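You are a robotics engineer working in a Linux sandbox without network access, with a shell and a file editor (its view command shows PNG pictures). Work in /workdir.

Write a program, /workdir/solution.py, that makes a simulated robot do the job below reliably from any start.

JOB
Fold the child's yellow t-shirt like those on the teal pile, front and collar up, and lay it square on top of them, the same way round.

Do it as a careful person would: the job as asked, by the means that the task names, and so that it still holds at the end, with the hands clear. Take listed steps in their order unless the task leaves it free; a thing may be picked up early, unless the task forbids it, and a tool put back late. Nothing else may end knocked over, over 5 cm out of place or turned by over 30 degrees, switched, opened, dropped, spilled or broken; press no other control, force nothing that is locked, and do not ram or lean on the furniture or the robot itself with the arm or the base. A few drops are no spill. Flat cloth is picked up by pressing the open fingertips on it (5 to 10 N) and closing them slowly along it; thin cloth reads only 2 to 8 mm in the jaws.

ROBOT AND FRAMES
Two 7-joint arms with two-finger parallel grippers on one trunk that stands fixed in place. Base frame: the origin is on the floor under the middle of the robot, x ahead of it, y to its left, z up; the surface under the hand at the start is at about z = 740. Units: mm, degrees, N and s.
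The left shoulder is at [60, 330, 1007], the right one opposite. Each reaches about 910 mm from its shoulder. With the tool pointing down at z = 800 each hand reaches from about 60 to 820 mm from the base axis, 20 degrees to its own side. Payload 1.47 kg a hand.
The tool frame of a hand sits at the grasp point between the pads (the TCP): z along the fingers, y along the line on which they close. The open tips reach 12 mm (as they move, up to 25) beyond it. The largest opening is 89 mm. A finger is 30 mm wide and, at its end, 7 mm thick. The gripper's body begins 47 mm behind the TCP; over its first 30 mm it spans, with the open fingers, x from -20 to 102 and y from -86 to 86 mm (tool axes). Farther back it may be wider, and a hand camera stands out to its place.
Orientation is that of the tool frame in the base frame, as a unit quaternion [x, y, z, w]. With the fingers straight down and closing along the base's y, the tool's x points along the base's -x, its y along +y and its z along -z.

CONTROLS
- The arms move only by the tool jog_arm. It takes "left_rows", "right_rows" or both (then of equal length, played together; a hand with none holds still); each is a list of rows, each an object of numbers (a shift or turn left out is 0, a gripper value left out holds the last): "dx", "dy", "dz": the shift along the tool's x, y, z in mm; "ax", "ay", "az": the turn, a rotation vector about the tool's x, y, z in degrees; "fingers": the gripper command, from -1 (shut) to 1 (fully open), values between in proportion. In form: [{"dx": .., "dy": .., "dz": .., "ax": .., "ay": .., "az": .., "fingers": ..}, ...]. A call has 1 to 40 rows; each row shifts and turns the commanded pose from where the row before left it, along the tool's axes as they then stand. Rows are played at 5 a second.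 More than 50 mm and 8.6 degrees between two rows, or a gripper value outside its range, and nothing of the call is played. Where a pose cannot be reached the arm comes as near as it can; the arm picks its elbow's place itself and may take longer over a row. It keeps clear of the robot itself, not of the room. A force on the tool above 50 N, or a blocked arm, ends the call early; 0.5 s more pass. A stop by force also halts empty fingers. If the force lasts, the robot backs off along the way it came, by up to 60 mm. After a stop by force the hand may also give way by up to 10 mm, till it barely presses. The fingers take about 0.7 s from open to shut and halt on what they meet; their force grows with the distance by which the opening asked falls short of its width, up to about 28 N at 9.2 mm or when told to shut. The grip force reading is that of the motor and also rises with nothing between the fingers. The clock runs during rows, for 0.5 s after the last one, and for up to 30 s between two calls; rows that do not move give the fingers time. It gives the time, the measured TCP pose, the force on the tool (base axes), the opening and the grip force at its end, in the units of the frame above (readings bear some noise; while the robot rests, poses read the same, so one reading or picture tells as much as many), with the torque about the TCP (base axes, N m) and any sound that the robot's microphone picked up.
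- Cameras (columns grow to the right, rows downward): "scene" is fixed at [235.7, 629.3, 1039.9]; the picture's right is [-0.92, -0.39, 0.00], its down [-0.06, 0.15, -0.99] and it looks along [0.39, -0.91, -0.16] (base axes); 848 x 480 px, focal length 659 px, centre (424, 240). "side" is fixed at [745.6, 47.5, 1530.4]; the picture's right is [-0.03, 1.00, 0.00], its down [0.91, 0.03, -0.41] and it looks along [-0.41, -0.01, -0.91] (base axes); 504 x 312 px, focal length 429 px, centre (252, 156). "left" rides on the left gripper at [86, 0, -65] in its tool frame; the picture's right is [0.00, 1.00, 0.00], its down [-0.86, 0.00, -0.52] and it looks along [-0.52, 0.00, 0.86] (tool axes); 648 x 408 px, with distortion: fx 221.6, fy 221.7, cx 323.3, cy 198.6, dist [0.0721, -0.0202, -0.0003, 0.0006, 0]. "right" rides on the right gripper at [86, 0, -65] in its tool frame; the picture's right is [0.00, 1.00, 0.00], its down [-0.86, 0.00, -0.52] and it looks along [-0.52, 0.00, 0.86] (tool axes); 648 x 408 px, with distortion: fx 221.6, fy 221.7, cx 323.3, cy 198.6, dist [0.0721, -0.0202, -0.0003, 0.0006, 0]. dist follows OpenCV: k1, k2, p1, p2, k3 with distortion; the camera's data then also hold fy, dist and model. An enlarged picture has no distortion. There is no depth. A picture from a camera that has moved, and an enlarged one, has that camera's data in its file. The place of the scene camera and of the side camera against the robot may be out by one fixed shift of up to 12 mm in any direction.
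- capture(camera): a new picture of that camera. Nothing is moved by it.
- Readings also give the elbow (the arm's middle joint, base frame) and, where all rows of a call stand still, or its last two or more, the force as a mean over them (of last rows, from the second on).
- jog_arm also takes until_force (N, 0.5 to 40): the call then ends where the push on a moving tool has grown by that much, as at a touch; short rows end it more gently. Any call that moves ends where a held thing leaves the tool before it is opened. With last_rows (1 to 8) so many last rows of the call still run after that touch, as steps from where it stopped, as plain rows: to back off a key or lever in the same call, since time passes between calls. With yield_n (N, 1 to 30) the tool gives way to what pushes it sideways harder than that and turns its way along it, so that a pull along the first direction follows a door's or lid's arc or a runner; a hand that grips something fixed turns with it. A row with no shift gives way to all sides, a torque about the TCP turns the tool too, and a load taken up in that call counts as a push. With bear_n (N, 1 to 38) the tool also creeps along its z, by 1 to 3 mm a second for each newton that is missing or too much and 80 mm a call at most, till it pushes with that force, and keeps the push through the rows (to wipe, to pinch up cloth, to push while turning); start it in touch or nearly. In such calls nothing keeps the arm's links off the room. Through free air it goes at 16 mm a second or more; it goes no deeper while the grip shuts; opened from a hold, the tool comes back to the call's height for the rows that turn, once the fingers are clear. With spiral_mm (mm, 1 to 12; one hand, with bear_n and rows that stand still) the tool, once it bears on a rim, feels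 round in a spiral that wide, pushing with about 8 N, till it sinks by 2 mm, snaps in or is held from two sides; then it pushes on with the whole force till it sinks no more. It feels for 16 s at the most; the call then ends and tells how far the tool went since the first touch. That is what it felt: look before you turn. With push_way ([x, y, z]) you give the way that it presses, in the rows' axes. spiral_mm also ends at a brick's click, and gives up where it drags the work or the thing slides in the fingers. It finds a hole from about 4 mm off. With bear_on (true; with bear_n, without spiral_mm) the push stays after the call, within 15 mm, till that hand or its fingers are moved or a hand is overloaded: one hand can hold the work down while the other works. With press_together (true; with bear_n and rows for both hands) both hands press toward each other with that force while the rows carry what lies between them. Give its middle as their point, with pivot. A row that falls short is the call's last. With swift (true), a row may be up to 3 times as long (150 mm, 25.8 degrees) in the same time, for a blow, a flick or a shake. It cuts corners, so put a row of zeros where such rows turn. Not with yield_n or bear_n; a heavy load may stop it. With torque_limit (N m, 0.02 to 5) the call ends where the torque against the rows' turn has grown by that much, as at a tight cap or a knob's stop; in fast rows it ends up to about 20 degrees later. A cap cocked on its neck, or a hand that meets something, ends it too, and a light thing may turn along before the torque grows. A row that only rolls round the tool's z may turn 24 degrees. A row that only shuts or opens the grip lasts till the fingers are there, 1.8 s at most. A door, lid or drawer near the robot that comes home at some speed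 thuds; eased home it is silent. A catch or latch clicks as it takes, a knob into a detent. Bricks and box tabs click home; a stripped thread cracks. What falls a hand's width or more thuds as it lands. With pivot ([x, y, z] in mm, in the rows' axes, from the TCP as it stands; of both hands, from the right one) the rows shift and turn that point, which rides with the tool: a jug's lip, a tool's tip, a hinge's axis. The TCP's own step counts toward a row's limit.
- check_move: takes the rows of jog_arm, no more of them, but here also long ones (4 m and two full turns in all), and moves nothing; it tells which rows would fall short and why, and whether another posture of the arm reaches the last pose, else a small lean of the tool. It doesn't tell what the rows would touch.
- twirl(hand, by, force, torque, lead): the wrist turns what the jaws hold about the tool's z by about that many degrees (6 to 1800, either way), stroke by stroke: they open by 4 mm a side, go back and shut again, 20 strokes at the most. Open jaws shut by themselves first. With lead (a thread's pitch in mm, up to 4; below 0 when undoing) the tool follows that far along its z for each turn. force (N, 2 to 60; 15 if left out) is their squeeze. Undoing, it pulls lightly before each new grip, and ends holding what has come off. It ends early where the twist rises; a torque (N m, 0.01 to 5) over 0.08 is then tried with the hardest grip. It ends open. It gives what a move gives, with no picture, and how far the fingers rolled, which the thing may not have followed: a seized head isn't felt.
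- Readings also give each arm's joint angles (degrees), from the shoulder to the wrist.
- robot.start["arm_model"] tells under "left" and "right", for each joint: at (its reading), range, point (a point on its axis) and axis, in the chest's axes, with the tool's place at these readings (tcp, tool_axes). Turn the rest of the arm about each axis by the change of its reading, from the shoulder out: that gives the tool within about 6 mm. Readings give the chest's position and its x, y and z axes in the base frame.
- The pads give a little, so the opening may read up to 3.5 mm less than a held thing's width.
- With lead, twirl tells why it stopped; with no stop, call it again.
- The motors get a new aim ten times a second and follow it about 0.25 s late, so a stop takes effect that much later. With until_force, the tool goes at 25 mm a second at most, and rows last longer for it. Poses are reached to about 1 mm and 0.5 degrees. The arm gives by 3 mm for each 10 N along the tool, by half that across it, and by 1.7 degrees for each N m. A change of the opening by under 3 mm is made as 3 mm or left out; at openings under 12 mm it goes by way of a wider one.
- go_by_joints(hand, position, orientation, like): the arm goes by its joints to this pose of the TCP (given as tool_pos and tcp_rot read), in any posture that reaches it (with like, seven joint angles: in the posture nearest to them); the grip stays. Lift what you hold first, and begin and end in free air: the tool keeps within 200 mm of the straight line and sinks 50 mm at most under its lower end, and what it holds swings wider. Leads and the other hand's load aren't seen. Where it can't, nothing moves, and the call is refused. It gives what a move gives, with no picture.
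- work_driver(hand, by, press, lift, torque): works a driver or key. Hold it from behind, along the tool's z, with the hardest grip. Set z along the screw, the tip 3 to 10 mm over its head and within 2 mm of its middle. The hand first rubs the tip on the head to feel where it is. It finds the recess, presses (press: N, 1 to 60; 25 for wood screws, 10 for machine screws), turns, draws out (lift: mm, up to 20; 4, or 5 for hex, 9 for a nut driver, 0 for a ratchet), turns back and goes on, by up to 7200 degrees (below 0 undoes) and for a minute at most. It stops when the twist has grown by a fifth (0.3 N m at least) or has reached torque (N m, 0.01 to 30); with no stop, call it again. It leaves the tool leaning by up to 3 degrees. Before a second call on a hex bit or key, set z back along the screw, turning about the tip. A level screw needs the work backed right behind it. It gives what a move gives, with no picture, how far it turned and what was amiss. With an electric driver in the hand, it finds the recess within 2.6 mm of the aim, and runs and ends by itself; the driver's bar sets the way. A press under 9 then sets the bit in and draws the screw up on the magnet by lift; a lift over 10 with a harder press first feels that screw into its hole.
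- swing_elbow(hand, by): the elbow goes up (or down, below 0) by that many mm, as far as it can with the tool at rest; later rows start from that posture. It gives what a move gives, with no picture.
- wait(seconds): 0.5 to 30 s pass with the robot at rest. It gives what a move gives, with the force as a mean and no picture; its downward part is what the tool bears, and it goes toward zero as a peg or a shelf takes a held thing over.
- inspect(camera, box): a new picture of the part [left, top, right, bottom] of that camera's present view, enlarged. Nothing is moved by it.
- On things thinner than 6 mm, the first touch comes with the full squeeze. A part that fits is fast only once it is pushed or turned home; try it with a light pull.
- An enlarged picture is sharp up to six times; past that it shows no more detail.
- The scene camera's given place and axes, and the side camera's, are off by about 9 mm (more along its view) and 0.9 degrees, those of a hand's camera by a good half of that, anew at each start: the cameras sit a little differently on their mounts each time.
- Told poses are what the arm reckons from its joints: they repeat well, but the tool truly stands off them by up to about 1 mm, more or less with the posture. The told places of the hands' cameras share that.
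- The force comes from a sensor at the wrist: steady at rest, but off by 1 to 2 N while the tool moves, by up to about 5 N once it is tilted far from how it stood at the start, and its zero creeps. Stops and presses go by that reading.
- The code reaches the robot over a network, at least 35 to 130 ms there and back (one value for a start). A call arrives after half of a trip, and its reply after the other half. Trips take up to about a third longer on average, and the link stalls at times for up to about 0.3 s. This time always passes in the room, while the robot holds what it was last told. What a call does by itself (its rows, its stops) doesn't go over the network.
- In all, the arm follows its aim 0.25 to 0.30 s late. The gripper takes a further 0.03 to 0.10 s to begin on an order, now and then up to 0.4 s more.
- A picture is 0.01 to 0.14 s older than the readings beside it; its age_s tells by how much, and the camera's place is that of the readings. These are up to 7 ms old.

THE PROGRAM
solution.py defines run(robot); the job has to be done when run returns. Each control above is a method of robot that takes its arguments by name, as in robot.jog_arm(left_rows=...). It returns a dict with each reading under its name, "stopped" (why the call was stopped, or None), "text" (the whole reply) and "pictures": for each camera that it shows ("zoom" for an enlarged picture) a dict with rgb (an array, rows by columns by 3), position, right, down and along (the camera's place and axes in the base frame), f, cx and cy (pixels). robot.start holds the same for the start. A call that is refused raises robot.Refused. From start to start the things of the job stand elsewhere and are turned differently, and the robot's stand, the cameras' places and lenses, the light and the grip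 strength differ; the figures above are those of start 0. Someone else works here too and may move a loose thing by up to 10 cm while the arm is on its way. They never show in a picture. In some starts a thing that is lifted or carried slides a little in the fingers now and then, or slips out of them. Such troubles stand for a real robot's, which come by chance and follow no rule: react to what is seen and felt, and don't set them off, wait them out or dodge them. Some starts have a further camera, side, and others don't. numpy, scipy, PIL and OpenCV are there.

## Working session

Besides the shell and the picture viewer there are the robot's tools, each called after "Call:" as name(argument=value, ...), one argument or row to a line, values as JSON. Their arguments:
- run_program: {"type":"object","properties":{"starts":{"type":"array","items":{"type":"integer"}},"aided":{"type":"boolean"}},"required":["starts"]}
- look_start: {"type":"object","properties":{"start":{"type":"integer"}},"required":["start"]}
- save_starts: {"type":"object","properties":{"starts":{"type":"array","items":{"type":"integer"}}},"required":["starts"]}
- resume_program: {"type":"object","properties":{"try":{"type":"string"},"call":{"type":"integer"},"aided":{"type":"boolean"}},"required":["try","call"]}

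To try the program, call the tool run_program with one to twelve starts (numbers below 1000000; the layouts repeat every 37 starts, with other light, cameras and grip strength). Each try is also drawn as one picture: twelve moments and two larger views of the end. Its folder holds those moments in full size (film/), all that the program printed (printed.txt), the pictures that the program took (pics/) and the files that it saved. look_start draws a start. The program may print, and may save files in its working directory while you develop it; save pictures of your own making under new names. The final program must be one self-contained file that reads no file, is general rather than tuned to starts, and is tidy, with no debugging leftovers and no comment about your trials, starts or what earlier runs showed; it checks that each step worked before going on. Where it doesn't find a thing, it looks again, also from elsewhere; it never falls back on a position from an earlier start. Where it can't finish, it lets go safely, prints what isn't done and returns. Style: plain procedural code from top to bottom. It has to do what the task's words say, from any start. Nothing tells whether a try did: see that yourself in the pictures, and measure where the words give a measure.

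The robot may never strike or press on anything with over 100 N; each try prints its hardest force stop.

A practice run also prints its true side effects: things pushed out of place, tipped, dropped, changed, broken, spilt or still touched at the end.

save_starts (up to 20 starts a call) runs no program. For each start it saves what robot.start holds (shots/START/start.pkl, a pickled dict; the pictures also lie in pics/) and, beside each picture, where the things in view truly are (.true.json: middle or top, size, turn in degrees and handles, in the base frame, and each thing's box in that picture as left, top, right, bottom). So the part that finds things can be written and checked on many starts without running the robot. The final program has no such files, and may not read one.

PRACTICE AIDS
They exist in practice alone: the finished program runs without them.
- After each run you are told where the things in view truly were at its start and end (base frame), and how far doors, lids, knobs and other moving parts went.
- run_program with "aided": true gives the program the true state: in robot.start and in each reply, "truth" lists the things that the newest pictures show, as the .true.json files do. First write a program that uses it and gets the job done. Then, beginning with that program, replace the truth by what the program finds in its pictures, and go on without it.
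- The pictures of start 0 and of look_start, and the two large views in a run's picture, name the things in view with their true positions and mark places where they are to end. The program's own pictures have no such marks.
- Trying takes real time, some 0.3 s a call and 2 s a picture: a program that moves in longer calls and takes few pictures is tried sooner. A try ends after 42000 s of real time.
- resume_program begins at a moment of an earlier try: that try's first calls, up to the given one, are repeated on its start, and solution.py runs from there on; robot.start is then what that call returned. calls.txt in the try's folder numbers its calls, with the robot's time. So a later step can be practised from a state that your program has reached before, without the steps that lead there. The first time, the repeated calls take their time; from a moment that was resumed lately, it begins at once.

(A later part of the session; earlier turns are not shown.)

View /workdir/view/a.png

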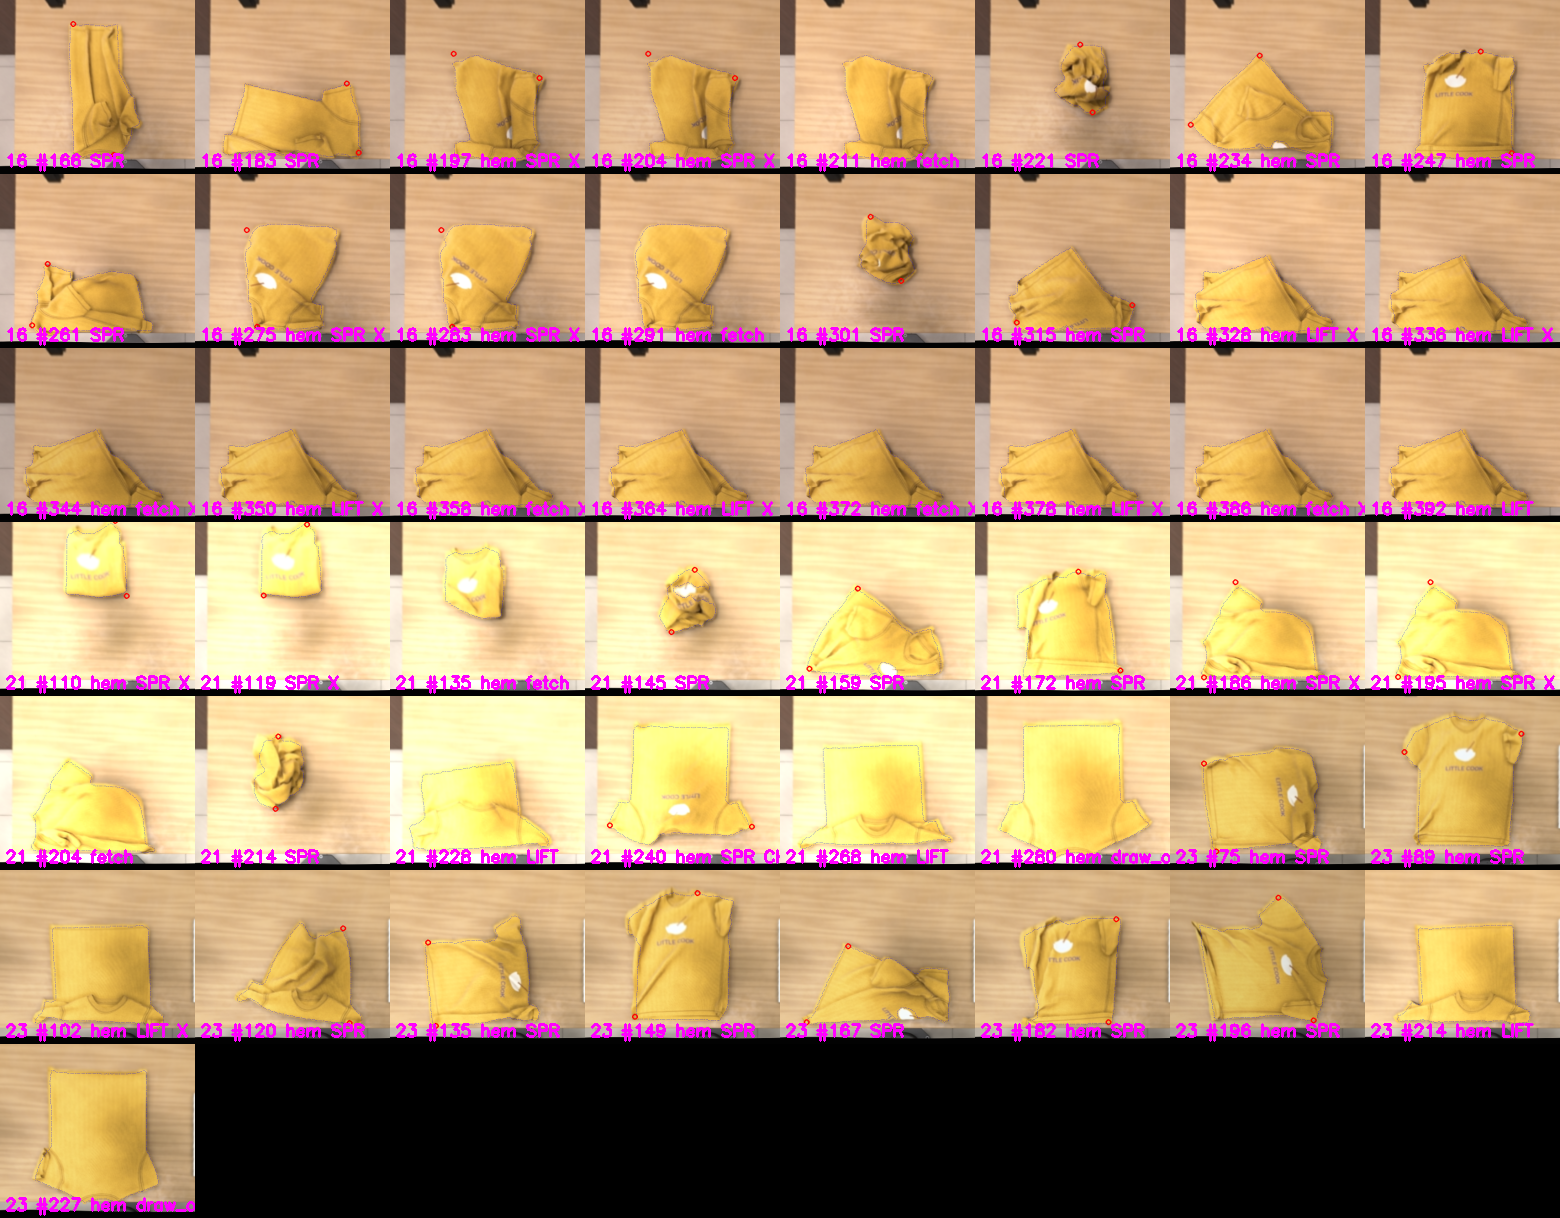

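```bash
cd /workdir && ls && ls dev src && cat src/a_core.py
```

```text
cache
dev
pics
runs
shots
solution.py
src
src_v1
src_v2
src_v3
src_v4
start0
view
dev:
after.py
build.py
cal1.py
cal2.py
dry.py
ds.py
e1.py
e2.py
e3.py
e4.py
e5.py
ed.py
f1.py
f2.py
f3.py
f4.py
f5.py
f6.py
flap.py
hang.py
kin.py
kin2.py
lib0.py
looks.py
pk.py
pv.py
rv.py
seg1.py
survey.py
survey2.py
sv.py
t1.py
t2.py
t3.py
t4.py
t5.py
tl.py
tline.py
tr.py
undef.py
util.py
v0.py
v1.py
wrap.py
x1.py
x2.py

src:
a_core.py
b_see.py
c_hands.py
d_fold.py
"""Spread a crumpled t-shirt, fold it like those on the pile and lay it on top of them.

Lengths are in mm and angles in degrees. Points on the table are (x, y) in the base frame and
heights are counted from the table top. A hand's place is that of its fingertips.
"""
import cv2
import numpy as np
from scipy import ndimage
from scipy.optimize import least_squares
from scipy.spatial.transform import Rotation

HANDS = ("left", "right")
SIDE = {"left": 1, "right": -1}
SHOULDER = {"left": np.array([60.0, 330.0]), "right": np.array([60.0, -330.0])}
OPEN = 89.0                  # widest opening
TIP = 24.3                   # fingertips beyond the TCP at small openings
LENS = np.array([86.0, 0.0, -65.0])   # a hand camera's nominal place in the tool frame
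CELL = 2.0                   # mesh of the top views
MAP_X, MAP_Y = np.arange(100, 1000, CELL), np.arange(-860, 620, CELL)

SHIRT_LENGTH = 420.0         # from hem to collar
SLEEVE_REACH = 235.0         # from the shirt's middle to a sleeve's tip
BOARD = np.array([270.0, 230.0])      # the board under the pile, along x and y
PILE_TOP = 50.0

S = {}                       # the robot, its last readings and what has been measured


class Setback(Exception):
    """A move or a grip did not work; the step can be tried again."""


class Spoilt(Exception):
    """The shirt does not lie as this step needs it; the folding has to begin anew."""


# ---------------------------------------------------------------- geometry

def unit(v):
    return np.asarray(v, float) / np.linalg.norm(v)


def left_of(v):
    return np.array([-v[1], v[0]])


def bearing(v):
    return np.degrees(np.arctan2(v[1], v[0]))


def heading(angle):
    return np.array([np.cos(np.radians(angle)), np.sin(np.radians(angle))])


def fit_line(t, value):
    """Slope, offset and typical misfit of a straight line, unmoved by a few strays."""
    keep = np.ones(len(t), bool)
    for _ in range(3):
        slope, offset = np.polyfit(t[keep], value[keep], 1)
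        misfit = np.abs(value - slope * t - offset)
        keep = misfit <= max(2.0, np.percentile(misfit, 75))
    return slope, offset, np.percentile(misfit, 85)


# ---------------------------------------------------------------- arms

def call(name, **arguments):
    reply = getattr(S["robot"], name)(**arguments)
    S["read"].update(reply)
    return reply


def reading(hand, name):
    return np.array(S["read"][f"{hand}_{name}"], float)


def attitude(yaw, lean):
    """Fingers down, closing along y turned by yaw, then tilted so that they point toward lean."""
    tilt = Rotation.from_rotvec([lean[1], -lean[0], 0], degrees=True)
    return tilt * Rotation.from_euler("z", yaw, degrees=True) * Rotation.from_quat([0, 1, 0, 0])


def tool_pose(hand, pose):
    turn = attitude(pose["yaw"], pose["lean"])
    tip = np.array([*pose["at"], S["table"][hand] + pose["up"]])
    return tip - turn.apply([0, 0, TIP]), turn


def adopt_reading(hand):
    """Take the measured pose as the commanded one."""
    pose, turn = S["pose"][hand], Rotation.from_quat(reading(hand, "tcp_rot"))
    along = turn.apply([0, 0, 1])
    tip = reading(hand, "tool_pos") + TIP * along
    lean = along[:2] / np.sinc(np.arccos(-along[2].clip(-1, 1)) / np.pi) * 180 / np.pi
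    twist = (attitude(pose["yaw"], lean).inv() * turn).as_rotvec(degrees=True)[2]
    S["pose"][hand] = dict(pose, at=tip[:2], up=tip[2] - S["table"][hand], lean=lean, yaw=pose["yaw"] - twist)


def blend(a, b, share):
    return {key: a[key] + (np.asarray(b[key], float) - a[key]) * share for key in a}


def move(ways, step=45.0, rows=1, **options):
    """Lead the hands together through their waypoints; tells whether they got to the end.

    A waypoint gives any of at, up, yaw, lean and gap; what it leaves out stays. Each leg takes
    at least `rows` rows (or the waypoint's own "rows") of at most `step` mm.
    """
    poses = {hand: [S["pose"][hand]] for hand in ways}
    for leg in zip(*ways.values()):
        count, ends = rows, {}
        for hand, waypoint in zip(ways, leg):
            start = poses[hand][-1]
            ends[hand] = {key: np.asarray(waypoint.get(key, start[key]), float) for key in start}
            shift = np.linalg.norm(tool_pose(hand, ends[hand])[0] - tool_pose(hand, start)[0])
            turn = np.hypot(ends[hand]["yaw"] - start["yaw"], np.linalg.norm(ends[hand]["lean"] - start["lean"]))
            turn /= 20.0 if shift < 1e-6 and not np.any(start["lean"]) else 8.0
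            count = max(count, waypoint.get("rows", 1), int(np.ceil(max(shift / step, turn))))
        for hand in ways:
            start = poses[hand][-1]
            poses[hand] += [blend(start, ends[hand], (i + 1) / count) for i in range(count)]
    total = len(next(iter(poses.values()))) - 1
    for first in range(0, total, 40):
        last, played = min(first + 40, total), {}
        for hand in ways:
            played[f"{hand}_rows"] = []
            for a, b in zip(poses[hand][first:last], poses[hand][first + 1:last + 1]):
                (p, turn_p), (q, turn_q) = tool_pose(hand, a), tool_pose(hand, b)
                values = [*turn_p.inv().apply(q - p), *(turn_p.inv() * turn_q).as_rotvec(degrees=True),
                          np.clip(2 * b["gap"] / OPEN - 1, -1, 1)]
                played[f"{hand}_rows"].append(dict(zip(("dx", "dy", "dz", "ax", "ay", "az", "fingers"), map(float, values))))
        stopped = call("jog_arm", **played, **options)["stopped"]
        arrived = not stopped
        for hand in ways:
            S["pose"][hand] = poses[hand][last]
            place, turn = tool_pose(hand, S["pose"][hand])
            astray = np.linalg.norm(reading(hand, "tool_pos") - place)
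            askew = np.degrees((turn.inv() * Rotation.from_quat(reading(hand, "tcp_rot"))).magnitude())
            if askew > 4 or astray > 15 and "bear_n" not in options:
                arrived = False
            if not arrived or "bear_n" in options or reading(hand, "wrist_force")[2] < 2:
                adopt_reading(hand)
        if not arrived:
            return False
    return True


def go(ways, **options):
    """Move empty hands to where they have to get. Cloth that they brush past may stop them once."""
    if not move(ways, **options) and not ("held thing" in str(S["read"]["stopped"]) and move(ways, **options)):
        raise Setback("the way is blocked")


def yaw_for(hand, closing, point, near):
    """The yaw within the wrist's range at this point that closes along `closing`, nearest to `near`."""
    outward = SIDE[hand] * bearing(point - SHOULDER[hand])
    choices = bearing(closing) - 90 + 180 * np.arange(-3, 4)
    choices = [yaw for yaw in choices if 8 < SIDE[hand] * yaw - outward < 350]
    return min(choices, key=lambda yaw: abs(yaw - near))


def within_reach(hand, at, up, lean=(0.0, 0.0), toward=None):
    """A waypoint with the least further lean (in line with the arm, unless told) that lets the arm reach it.

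    The height is that of the fingertips' lowest corner.
    """
    outward = at - SHOULDER[hand]
    toward = unit(outward) if toward is None else toward * np.sign(toward @ outward)
    if np.linalg.norm(outward) < 300:
        toward = -toward
    for angle in range(60):
        tilt = lean + angle * toward
        wrist = np.array([*outward, S["table"][hand] + up - 1007]) - attitude(0, tilt).apply([0, 0, 271])
        if 195 < np.linalg.norm(wrist) < 699:
            break
    return {"at": at, "up": up + 15 * np.sin(np.radians(np.linalg.norm(tilt))), "lean": tilt}


def reset_posture(hand, pose):
    """Go to a pose in free air with the elbow straight up."""
    place, turn = tool_pose(hand, pose)
    inward = -SIDE[hand] * bearing(pose["at"] - SHOULDER[hand])
    like = [inward, 0, 0, 100, 0, 80, inward + SIDE[hand] * pose["yaw"] - 180]
    try:
        call("go_by_joints", hand=hand, position=place.tolist(), orientation=turn.as_quat().tolist(),
             like=[float(angle) for angle in like])
    except S["robot"].Refused:
        return False
    S["pose"][hand]["yaw"] = pose["yaw"]
    adopt_reading(hand)
    return True


# ---------------------------------------------------------------- cameras

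def shoot(hand):
    """A picture from a hand's camera, with its pose corrected by the measured mount."""
    camera = dict(call("capture", camera=hand)["pictures"][hand])
    tool = Rotation.from_quat(reading(hand, "tcp_rot"))
    shift, roll = S["mount"][hand]
    camera["position"] = camera["position"] + tool.apply(shift)
    for axis in ("right", "down", "along"):
        camera[axis] = Rotation.from_rotvec(tool.apply(roll)).apply(camera[axis])
    camera.update(hand=hand, tool=tool, tcp=reading(hand, "tool_pos"), gap=float(reading(hand, "gripper_width")))
    return camera


def project(camera, points):
    offset = np.asarray(points, float) - camera["position"]
    depth = np.maximum(offset @ camera["along"], 1e-3)
    x, y = offset @ camera["right"] / depth, offset @ camera["down"] / depth
    k1, k2, p1, p2, k3 = camera["dist"]
    r2 = np.minimum(x * x + y * y, 3.2)
    scale = 1 + k1 * r2 + k2 * r2 ** 2 + k3 * r2 ** 3
    x, y = (x * scale + 2 * p1 * x * y + p2 * (r2 + 2 * x * x), y * scale + p1 * (r2 + 2 * y * y) + 2 * p2 * x * y)
    return np.stack([camera["cx"] - 0.5 + camera["f"] * x, camera["cy"] - 0.5 + camera["fy"] * y], -1)


def project_from_tool(camera, points):
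    return project(camera, camera["tcp"] + camera["tool"].apply(np.array(points, float)))


def measure_mount(hand):
    """Find how the camera sits on the hand from where the open fingertips show against the table."""
    S["mount"][hand] = (np.zeros(3), np.zeros(3))
    camera = shoot(hand)
    corners = [[15, side * (camera["gap"] / 2 + 4.2), 9.9] for side in (-1, 1)]
    seen = []
    for pixel in project_from_tool(camera, corners):
        left, top = pixel.astype(int) - [34, 28]
        window = cv2.resize(camera["rgb"][top:top + 68, left:left + 68].max(2).astype(np.float32), None, fx=4, fy=4)
        dark, bright = np.percentile(window, [3, 60])
        finger = largest_blob(opened(window < dark + 0.35 * (bright - dark), 14))
        row = np.argmax(finger.sum(1) >= 24)
        if row == 0 or row > 240 or finger[row + 4].sum() > 90:
            return False
        column = np.nonzero(finger[row + 2:row + 6])[1].mean()
        seen.append([left + (column + 0.5) / 4 - 0.5, top + (row + 0.5) / 4 - 0.5])
    sight = unit([15, 0, 9.9] - LENS)

    def misfit(error):
        moved = LENS + Rotation.from_rotvec(-error[3] * sight).apply(corners - LENS - error[:3])
        return (project_from_tool(camera, moved) - seen).ravel()

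    error = least_squares(misfit, np.zeros(4)).x
    if np.linalg.norm(error[:3]) > 22 or abs(error[3]) > 0.035:
        return False
    S["mount"][hand] = (error[:3], error[3] * sight)
    return True


def clear_view(camera):
    """The pixels that the hand's own fingers do not hide."""
    clear = np.ones(camera["rgb"].shape[:2], np.uint8)
    half = camera["gap"] / 2
    tip = TIP if half < 25 else TIP - (half - 25) * 0.6
    for side in (-1, 1):
        box = [[x, side * (half + y), z] for x in (-17, 17)
               for y, z in ((-2, tip + 2), (10, tip + 2), (-2, tip - 45), (24, tip - 45), (-12, -50), (45, -50))]
        cv2.fillConvexPoly(clear, cv2.convexHull(project_from_tool(camera, box).astype(np.int32)), 0)
    clear[int(0.83 * len(clear)):] = 0
    return cv2.erode(clear, np.ones((5, 5), np.uint8))


def sample(camera, points, up):
    """The colours that a camera sees at these places and heights, and which of them it sees."""
    height = np.broadcast_to(S["table"][camera["hand"]] + up, points.shape[:-1])
    pixel = project(camera, np.dstack([points, height])).astype(np.float32)
    colour = cv2.remap(cv2.GaussianBlur(camera["rgb"].astype(np.float32), (0, 0), 0.7), pixel, None, cv2.INTER_LINEAR)
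    return colour + 2, cv2.remap(clear_view(camera), pixel, None, cv2.INTER_NEAREST) > 0


def map_points():
    return np.stack(np.meshgrid(MAP_X, MAP_Y, indexing="ij"), -1)


def patch(origin, axis, along, across):
    """A mesh of points: rows along the axis, columns across it to its left."""
    return origin + along[:, None, None] * axis + across[None, :, None] * left_of(axis)


def cut(field, points):
    """A top view's values at these points."""
    cell = ((points - [MAP_X[0], MAP_Y[0]]) / CELL)[..., ::-1].astype(np.float32)
    return cv2.remap(field.astype(np.float32), cell, None, cv2.INTER_LINEAR)


def largest_blob(mask):
    labels, count = ndimage.label(mask)
    return labels == 1 + np.argmax(np.bincount(labels.ravel())[1:]) if count else mask


def disc(radius):
    size = 2 * int(round(radius / CELL)) + 1
    return cv2.getStructuringElement(cv2.MORPH_ELLIPSE, (size, size))


def opened(mask, radius):
    return cv2.morphologyEx(mask.astype(np.uint8), cv2.MORPH_OPEN, disc(radius)) > 0


def closed(mask, radius):
    return cv2.morphologyEx(mask.astype(np.uint8), cv2.MORPH_CLOSE, disc(radius)) > 0


def outline(mask):
    contour = max(cv2.findContours(mask.astype(np.uint8), cv2.RETR_EXTERNAL, cv2.CHAIN_APPROX_NONE)[0], key=len)
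    return contour[:, 0, ::-1] * CELL + [MAP_X[0], MAP_Y[0]]


def spans(mask, scale):
    """For each row of a mask its first and last place on that scale; NaN for an empty row."""
    some = np.where(mask.any(1), 1.0, np.nan)
    return some * scale[mask.argmax(1)], some * scale[::-1][mask[:, ::-1].argmax(1)]
```

```bash
cd /workdir && cat src/b_see.py
```

```text
# ---------------------------------------------------------------- what is on the table

def yellowness(colour):
    return (colour[..., 1] - colour[..., 2]) / colour[..., 1]


def learn_colours(hand, colour, seen):
    """How yellow the wood and the shirt look to this camera."""
    yellow = yellowness(colour)
    ahead = (np.abs(MAP_X - 550)[:, None] < 280) & (np.abs(MAP_Y)[None, :] < 300)
    warm = seen & ahead & (colour[..., 0] > 70) & (colour[..., 1] < 250) & (yellow > 0.1)
    if warm.sum() < 200:
        warm = seen & ahead
    wood = np.percentile(yellow[warm], 30)
    wood = np.median(yellow[warm & (yellow < wood + 0.12)])
    shirt = yellow[seen & (colour[..., 0] > 70) & (yellow > wood + 0.17)]
    if wood < 0.48 or hand not in S["colours"]:
        S["colours"][hand] = (wood, np.median(shirt) if len(shirt) > 500 else wood + 0.32)


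def shirt_score(hand, colour):
    """Above zero on the shirt. Where green is overexposed, everything looks paler."""
    wood, shirt = S["colours"][hand]
    burnt = np.clip((colour[..., 1] - 247) / 8, 0, 1)
    limit = wood + (shirt - wood) * (0.55 - 0.33 * burnt)
    return np.where(colour[..., 0] > 45, yellowness(colour) - limit, -0.05)


def shirt_shape(yellow):
    """The largest yellow patch, with its print filled in; None if there is none."""
    cloth = largest_blob(closed(opened(yellow, 3), 12))
    return ndimage.binary_fill_holes(cloth) if cloth.sum() * CELL ** 2 > 6000 and opened(cloth, 14).any() else None


def survey(cameras):
    """One top view from several pictures: the shirt's outline and the bare table."""
    points = map_points()
    score, wood = np.full(points.shape[:2], np.inf), np.zeros(points.shape[:2], bool)
    for camera in cameras:
        colour, seen = sample(camera, points, 4.0)
        learn_colours(camera["hand"], colour, seen)
        own = shirt_score(camera["hand"], colour)
        score = np.where(seen, np.minimum(score, own), score)
        level, yellow = S["colours"][camera["hand"]][0], yellowness(colour)
        bright = np.median(colour[..., 0][seen & (np.abs(yellow - level) < 0.05)])
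        wood |= seen & (yellow > 0.66 * level) & (own < 0) & (colour[..., 0] > 0.55 * bright)
    unseen = np.isinf(score)
    cloth = shirt_shape((score > 0) & ~unseen)
    if cloth is None:
        return None
    return {"cloth": cloth, "outline": outline(cloth), "wood": opened(wood & ~cloth, 4), "cameras": cameras,
            "cut off": (ndimage.binary_dilation(cloth, disc(4)) & unseen).sum() > 12}


def table_edges(view):
    """The table's near edge (x) and its left edge (y)."""
    top = largest_blob(closed(view["wood"] | view["cloth"], 12))
    middle = view["outline"].mean(0)
    near = spans(top.T[np.abs(MAP_Y - middle[1]) < 250], MAP_X)[0]
    near = np.nanpercentile(near, 35)
    return near, np.nanmedian(spans(top[(MAP_X > near + 30) & (MAP_X < near + 350)], MAP_Y)[1])


def box_of(mask):
    """The oblong that fits a patch, with its axis away from the robot, and how well the patch fills it."""
    middle, size, angle = cv2.minAreaRect(outline(mask).astype(np.float32))
    middle, axis = np.array(middle), heading((angle + 45) % 90 - 45)
    scale = np.arange(-300.0, 301)
    for _ in range(2):
        shape = cut(mask, patch(middle, axis, scale, scale)) > 0.5
        right, left = spans(shape, scale)
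        body = (np.abs(scale) < 0.33 * max(size)) & ~np.isnan(right)
        slope, offset, _ = fit_line(scale[body], (right + left)[body] / 2)
        width = np.median((left - right)[body])
        back, front = spans(shape.T[np.abs(scale - offset) <= 0.4 * width], scale)
        back, front = np.nanpercentile(back, 10), np.nanpercentile(front, 90)
        middle = middle + axis * (back + front) / 2 + left_of(axis) * offset
        axis = unit(axis + np.clip(slope, -0.3, 0.3) * left_of(axis))
    return {"middle": middle, "axis": axis, "length": front - back, "width": width,
            "sticks out": np.abs((outline(mask) - middle) @ left_of(axis)).max() - width / 2,
            "filled": mask.sum() * CELL ** 2 / (width * (front - back)), "neck": neck_dip(mask, middle, axis)}


def neck_dip(mask, middle, axis):
    """How far the middle of the far end lies back from the collar's two points."""
    along, across = np.arange(0.0, 260), np.arange(-70.0, 71)
    end = np.nan_to_num(spans(cut(mask, patch(middle, axis, along, across)).T > 0.5, along)[1])
    return (end[across < -30].max() + end[across > 30].max()) / 2 - end[np.abs(across) < 20].mean()


def teal_cloth(camera, place):
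    """What a picture shows of the teal shirts round this place, and how strong their colour is."""
    colour, seen = sample(camera, map_points(), PILE_TOP - 6)
    seen &= (colour[..., 2] > 30) & (np.linalg.norm(map_points() - place, axis=-1) < 330)
    teal = np.where(seen, (colour[..., 2] - colour[..., 0]) / colour[..., 2], 0)
    level = S.get("teal") or cv2.blur(teal, (30, 30)).max()
    return opened(teal > 0.55 * level, 4), level


def pile_in(camera, place):
    """The pile's top shirt; None if nothing of its colour and size shows."""
    teal, level = teal_cloth(camera, place)
    teal = ndimage.binary_fill_holes(largest_blob(teal))
    if level < 0.12 or not 25000 < teal.sum() * CELL ** 2 < 60000:
        return None
    S["teal"] = level
    return box_of(teal)


def packet_in(camera, place):
    """The folded shirt, on the table or on the pile, with the middle of its print; None if it does not show."""
    loaded = np.linalg.norm(place - S["pile"]["middle"]) < 150
    colour, seen = sample(camera, map_points(), 16 + loaded * (PILE_TOP - 2))
    yellow = (shirt_score(camera["hand"], colour) > 0) & seen
    cloth = shirt_shape(yellow)
    if cloth is None:
        return None
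    printed = map_points()[opened(cloth & ~yellow, 3)]
    return dict(box_of(cloth), loaded=loaded, cloth=cloth, camera=camera,
                print=np.median(printed, 0) if len(printed) * CELL ** 2 > 1200 else None)


def flaw_of(packet, slack):
    """What keeps the folded shirt from being like those on the pile; None if it is."""
    width, length = S["size"]
    if abs(packet["width"] - width) > 16 * slack or abs(packet["length"] - length - 9 * (not packet["loaded"])) > 16 * slack:
        return "it is not of the pile's size"
    if packet["sticks out"] > 12 * slack or packet["filled"] < 1 - 0.11 * slack:
        return "it is not square"
    if packet["print"] is None or (packet["print"] - packet["middle"]) @ packet["axis"] > 0:
        return "its front and collar do not lie as on the pile"
    if abs((packet["print"] - packet["middle"]) @ left_of(packet["axis"])) > 20 * slack:
        return "its collar is not in the middle"
    return None


def pile_under(packet):
    """The middle of the pile under the shirt: as last seen, unless it shows elsewhere."""
    pile, rim = S["pile"], outline(packet["cloth"])
    labels, _ = ndimage.label(opened(teal_cloth(packet["camera"], packet["middle"])[0], 6))
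    adjoining = np.isin(labels, labels[ndimage.binary_dilation(packet["cloth"], disc(12))]) & (labels > 0)
    middle, teal = pile["middle"], map_points()[adjoining]
    for way, size in ((pile["axis"], pile["length"]), (left_of(pile["axis"]), pile["width"])):
        for out in (way, -way):
            if len(teal) > 100 and np.percentile(teal @ out, 98) > (rim @ out).max() + 14:
                middle = middle + (np.percentile(teal @ out, 98) - size / 2 - middle @ out) * out
    return middle


def find_hem(view):
    """A straight end of the shirt's width with square corners: its middle, the way up the shirt, its corners."""
    points = view["outline"]
    hull = cv2.approxPolyDP(cv2.convexHull(points.astype(np.float32)), 12, True)[:, 0]
    depth, across = np.arange(-40.0, 140), np.arange(-300.0, 301)
    found = []
    for a, b in zip(hull, np.roll(hull, -1, 0)):
        if np.linalg.norm(b - a) < 150:
            continue
        middle, axis = (a + b) / 2, left_of(unit(b - a))
        if axis @ (points.mean(0) - middle) < 0:
            axis = -axis
        for _ in range(2):
            shape = cut(view["cloth"], patch(middle, axis, depth, across)) > 0.5
            right, left = spans(shape, across)
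            body = (depth > 30) & (depth < 115) & ~np.isnan(right)
            if body.sum() < 60 or np.median((left - right)[body]) < 200:
                break
            sides = [fit_line(depth[body], edge[body]) for edge in (right, left)]
            end = spans(shape.T, depth)[0]
            between = (across > sides[0][1] + 20) & (across < sides[1][1] - 20) & ~np.isnan(end)
            if between.sum() < 100:
                break
            slope, offset, misfit = fit_line(across[between], end[between])
            corners = [middle + left_of(axis) * side[1] + axis * (offset + slope * side[1]) for side in sides]
            middle, axis = np.mean(corners, 0), -left_of(unit(corners[1] - corners[0]))
        else:
            width = np.linalg.norm(corners[1] - corners[0])
            misfit = max(misfit / 1.5, sides[0][2], sides[1][2])
            extent = (points - middle) @ axis
            if 245 < width < 350 and misfit < 10 and max(abs(side[0]) for side in sides) < 0.35 and extent.min() > -30:
                found.append({"middle": middle, "axis": axis, "corners": corners, "width": width, "misfit": misfit,
                              "length": extent.max()})
    return min(found, key=lambda hem: hem["misfit"], default=None)


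def profile(mask, origin, axis):
    """For each millimetre up the shirt, where its right and its left edge lie."""
    along, across = np.arange(-120.0, 560), np.arange(-320.0, 321)
    right, left = spans(cut(mask, patch(origin, axis, along, across)) > 0.5, across)
    some = ~np.isnan(right)
    return along[some], {-1: right[some], 1: left[some]}


def centre_line(view, hem):
    """The middle of the hem, the way from there to the collar, and the body's width."""
    along, edges = profile(view["cloth"], hem["middle"], hem["axis"])
    body = (along > 40) & (along < 230)
    slope, offset, _ = fit_line(along[body], (edges[1] + edges[-1])[body] / 2)
    across = left_of(hem["axis"])
    return hem["middle"] + offset * across, unit(hem["axis"] + slope * across), np.median((edges[1] - edges[-1])[body])


def rumple(view, origin, axis):
    """How far collar, shoulders and sleeves are from lying open and even; 1 is the limit."""
    along, across = np.arange(200.0, 560), np.array([-110.0, -55, 55, 110])
    ends = np.nan_to_num(spans(cut(view["cloth"], patch(origin, axis, along, across)).T > 0.5, along)[1])
    along, edges = profile(view["cloth"], origin, axis)
    return max(abs(ends[0] - ends[3]) / 24, abs(ends[1] - ends[2]) / 19, (SHIRT_LENGTH - along[-1]) / 22,
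               (SLEEVE_REACH - min(edges[1].max(), -edges[-1].min())) / 70)


def sleeve_tips(view, hem):
    """The tips of both sleeves; None unless they stand out from the body."""
    along, edges = profile(largest_blob(opened(view["cloth"], 12)), hem["middle"], hem["axis"])
    tips = {side: np.argmax(side * edges[side] + 0.1 * along) for side in edges}
    if min(side * edges[side][i] for side, i in tips.items()) < hem["width"] / 2 + 25:
        return None
    return [hem["middle"] + along[i] * hem["axis"] + edges[side][i] * left_of(hem["axis"]) for side, i in tips.items()]


def far_ends(view, tried):
    """Two points that are likely to be corners of the shirt.

    In a heap they lie farthest apart. In a shirt just drawn out, the trailing point is a corner, and
    the nearer of the two ends that were held is its neighbour if those were corners as well.
    """
    points = outline(largest_blob(opened(view["cloth"], 12)))
    if not tried:
        apart = np.linalg.norm(points[:, None] - points, axis=-1)
        return list(points[list(np.unravel_index(apart.argmax(), apart.shape))])
    tail = points[points[:, 0].argmax()]
    nearer, farther = sorted([points[np.argmax(points @ [-0.5, side])] for side in (1, -1)],
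                             key=lambda end: np.linalg.norm(end - tail))
    wide = np.linalg.norm(tried[0] - tried[1]) > 300 and np.linalg.norm(nearer - tail) > 190
    return [tail, nearer if wide else farther]


def ends_to_take(view, hem, tried):
    """The sleeves' tips if they show, else the hem's corners, else two far ends; not the pair just tried."""
    if hem is not None:
        for ends in (sleeve_tips(view, hem), [corner + 12 * hem["axis"] for corner in hem["corners"]]):
            if ends and not (tried and np.linalg.norm(np.array(ends)[:, None] - tried, axis=-1).min(1).max() < 90):
                return ends
    return far_ends(view, tried)


def edge_distance(camera, point, outward):
    """How far from this point the cloth ends in that direction, seen from close by; None if it does not."""
    depth = np.arange(-40.0, 85)
    colour, seen = sample(camera, patch(point, outward, depth, np.arange(-10.0, 11)), 3.0)
    visible = seen.sum(1) > 5
    if visible.mean() < 0.5:
        return None
    line = np.interp(depth, depth[visible], (yellowness(colour) * seen).sum(1)[visible] / seen.sum(1)[visible])
    inside = np.array([line[i - 7:i].mean() for i in range(7, len(line) - 14)])
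    outside = np.array([(line[i:i + 7].mean() + line[i + 7:i + 14].max()) / 2 for i in range(7, len(line) - 14)])
    step = np.where(inside > max(inside.max() - 0.18, S["colours"][camera["hand"]][0] + 0.08), inside - outside, 0)
    return depth[7 + step.argmax()] - 0.5 if step.max() > 0.09 else None


def lettering(colour, seen):
    """How strongly a line of print shows across this patch of cloth: as a narrow band that is less yellow."""
    yellow = cv2.blur(np.where(seen, yellowness(colour), 0), (41, 5))
    dip = np.minimum(yellow[:-30], yellow[30:]) - yellow[15:-15]
    return np.where(yellow[15:-15] > 0.15, dip, 0).max()


def shows_front(view, hem):
    """Whether the print lies up."""
    chest = patch(hem["middle"], hem["axis"], np.arange(165.0, 265), np.arange(-60.0, 61))
    return max(lettering(*sample(camera, chest, 5.0)) for camera in view["cameras"]) > 0.09
```

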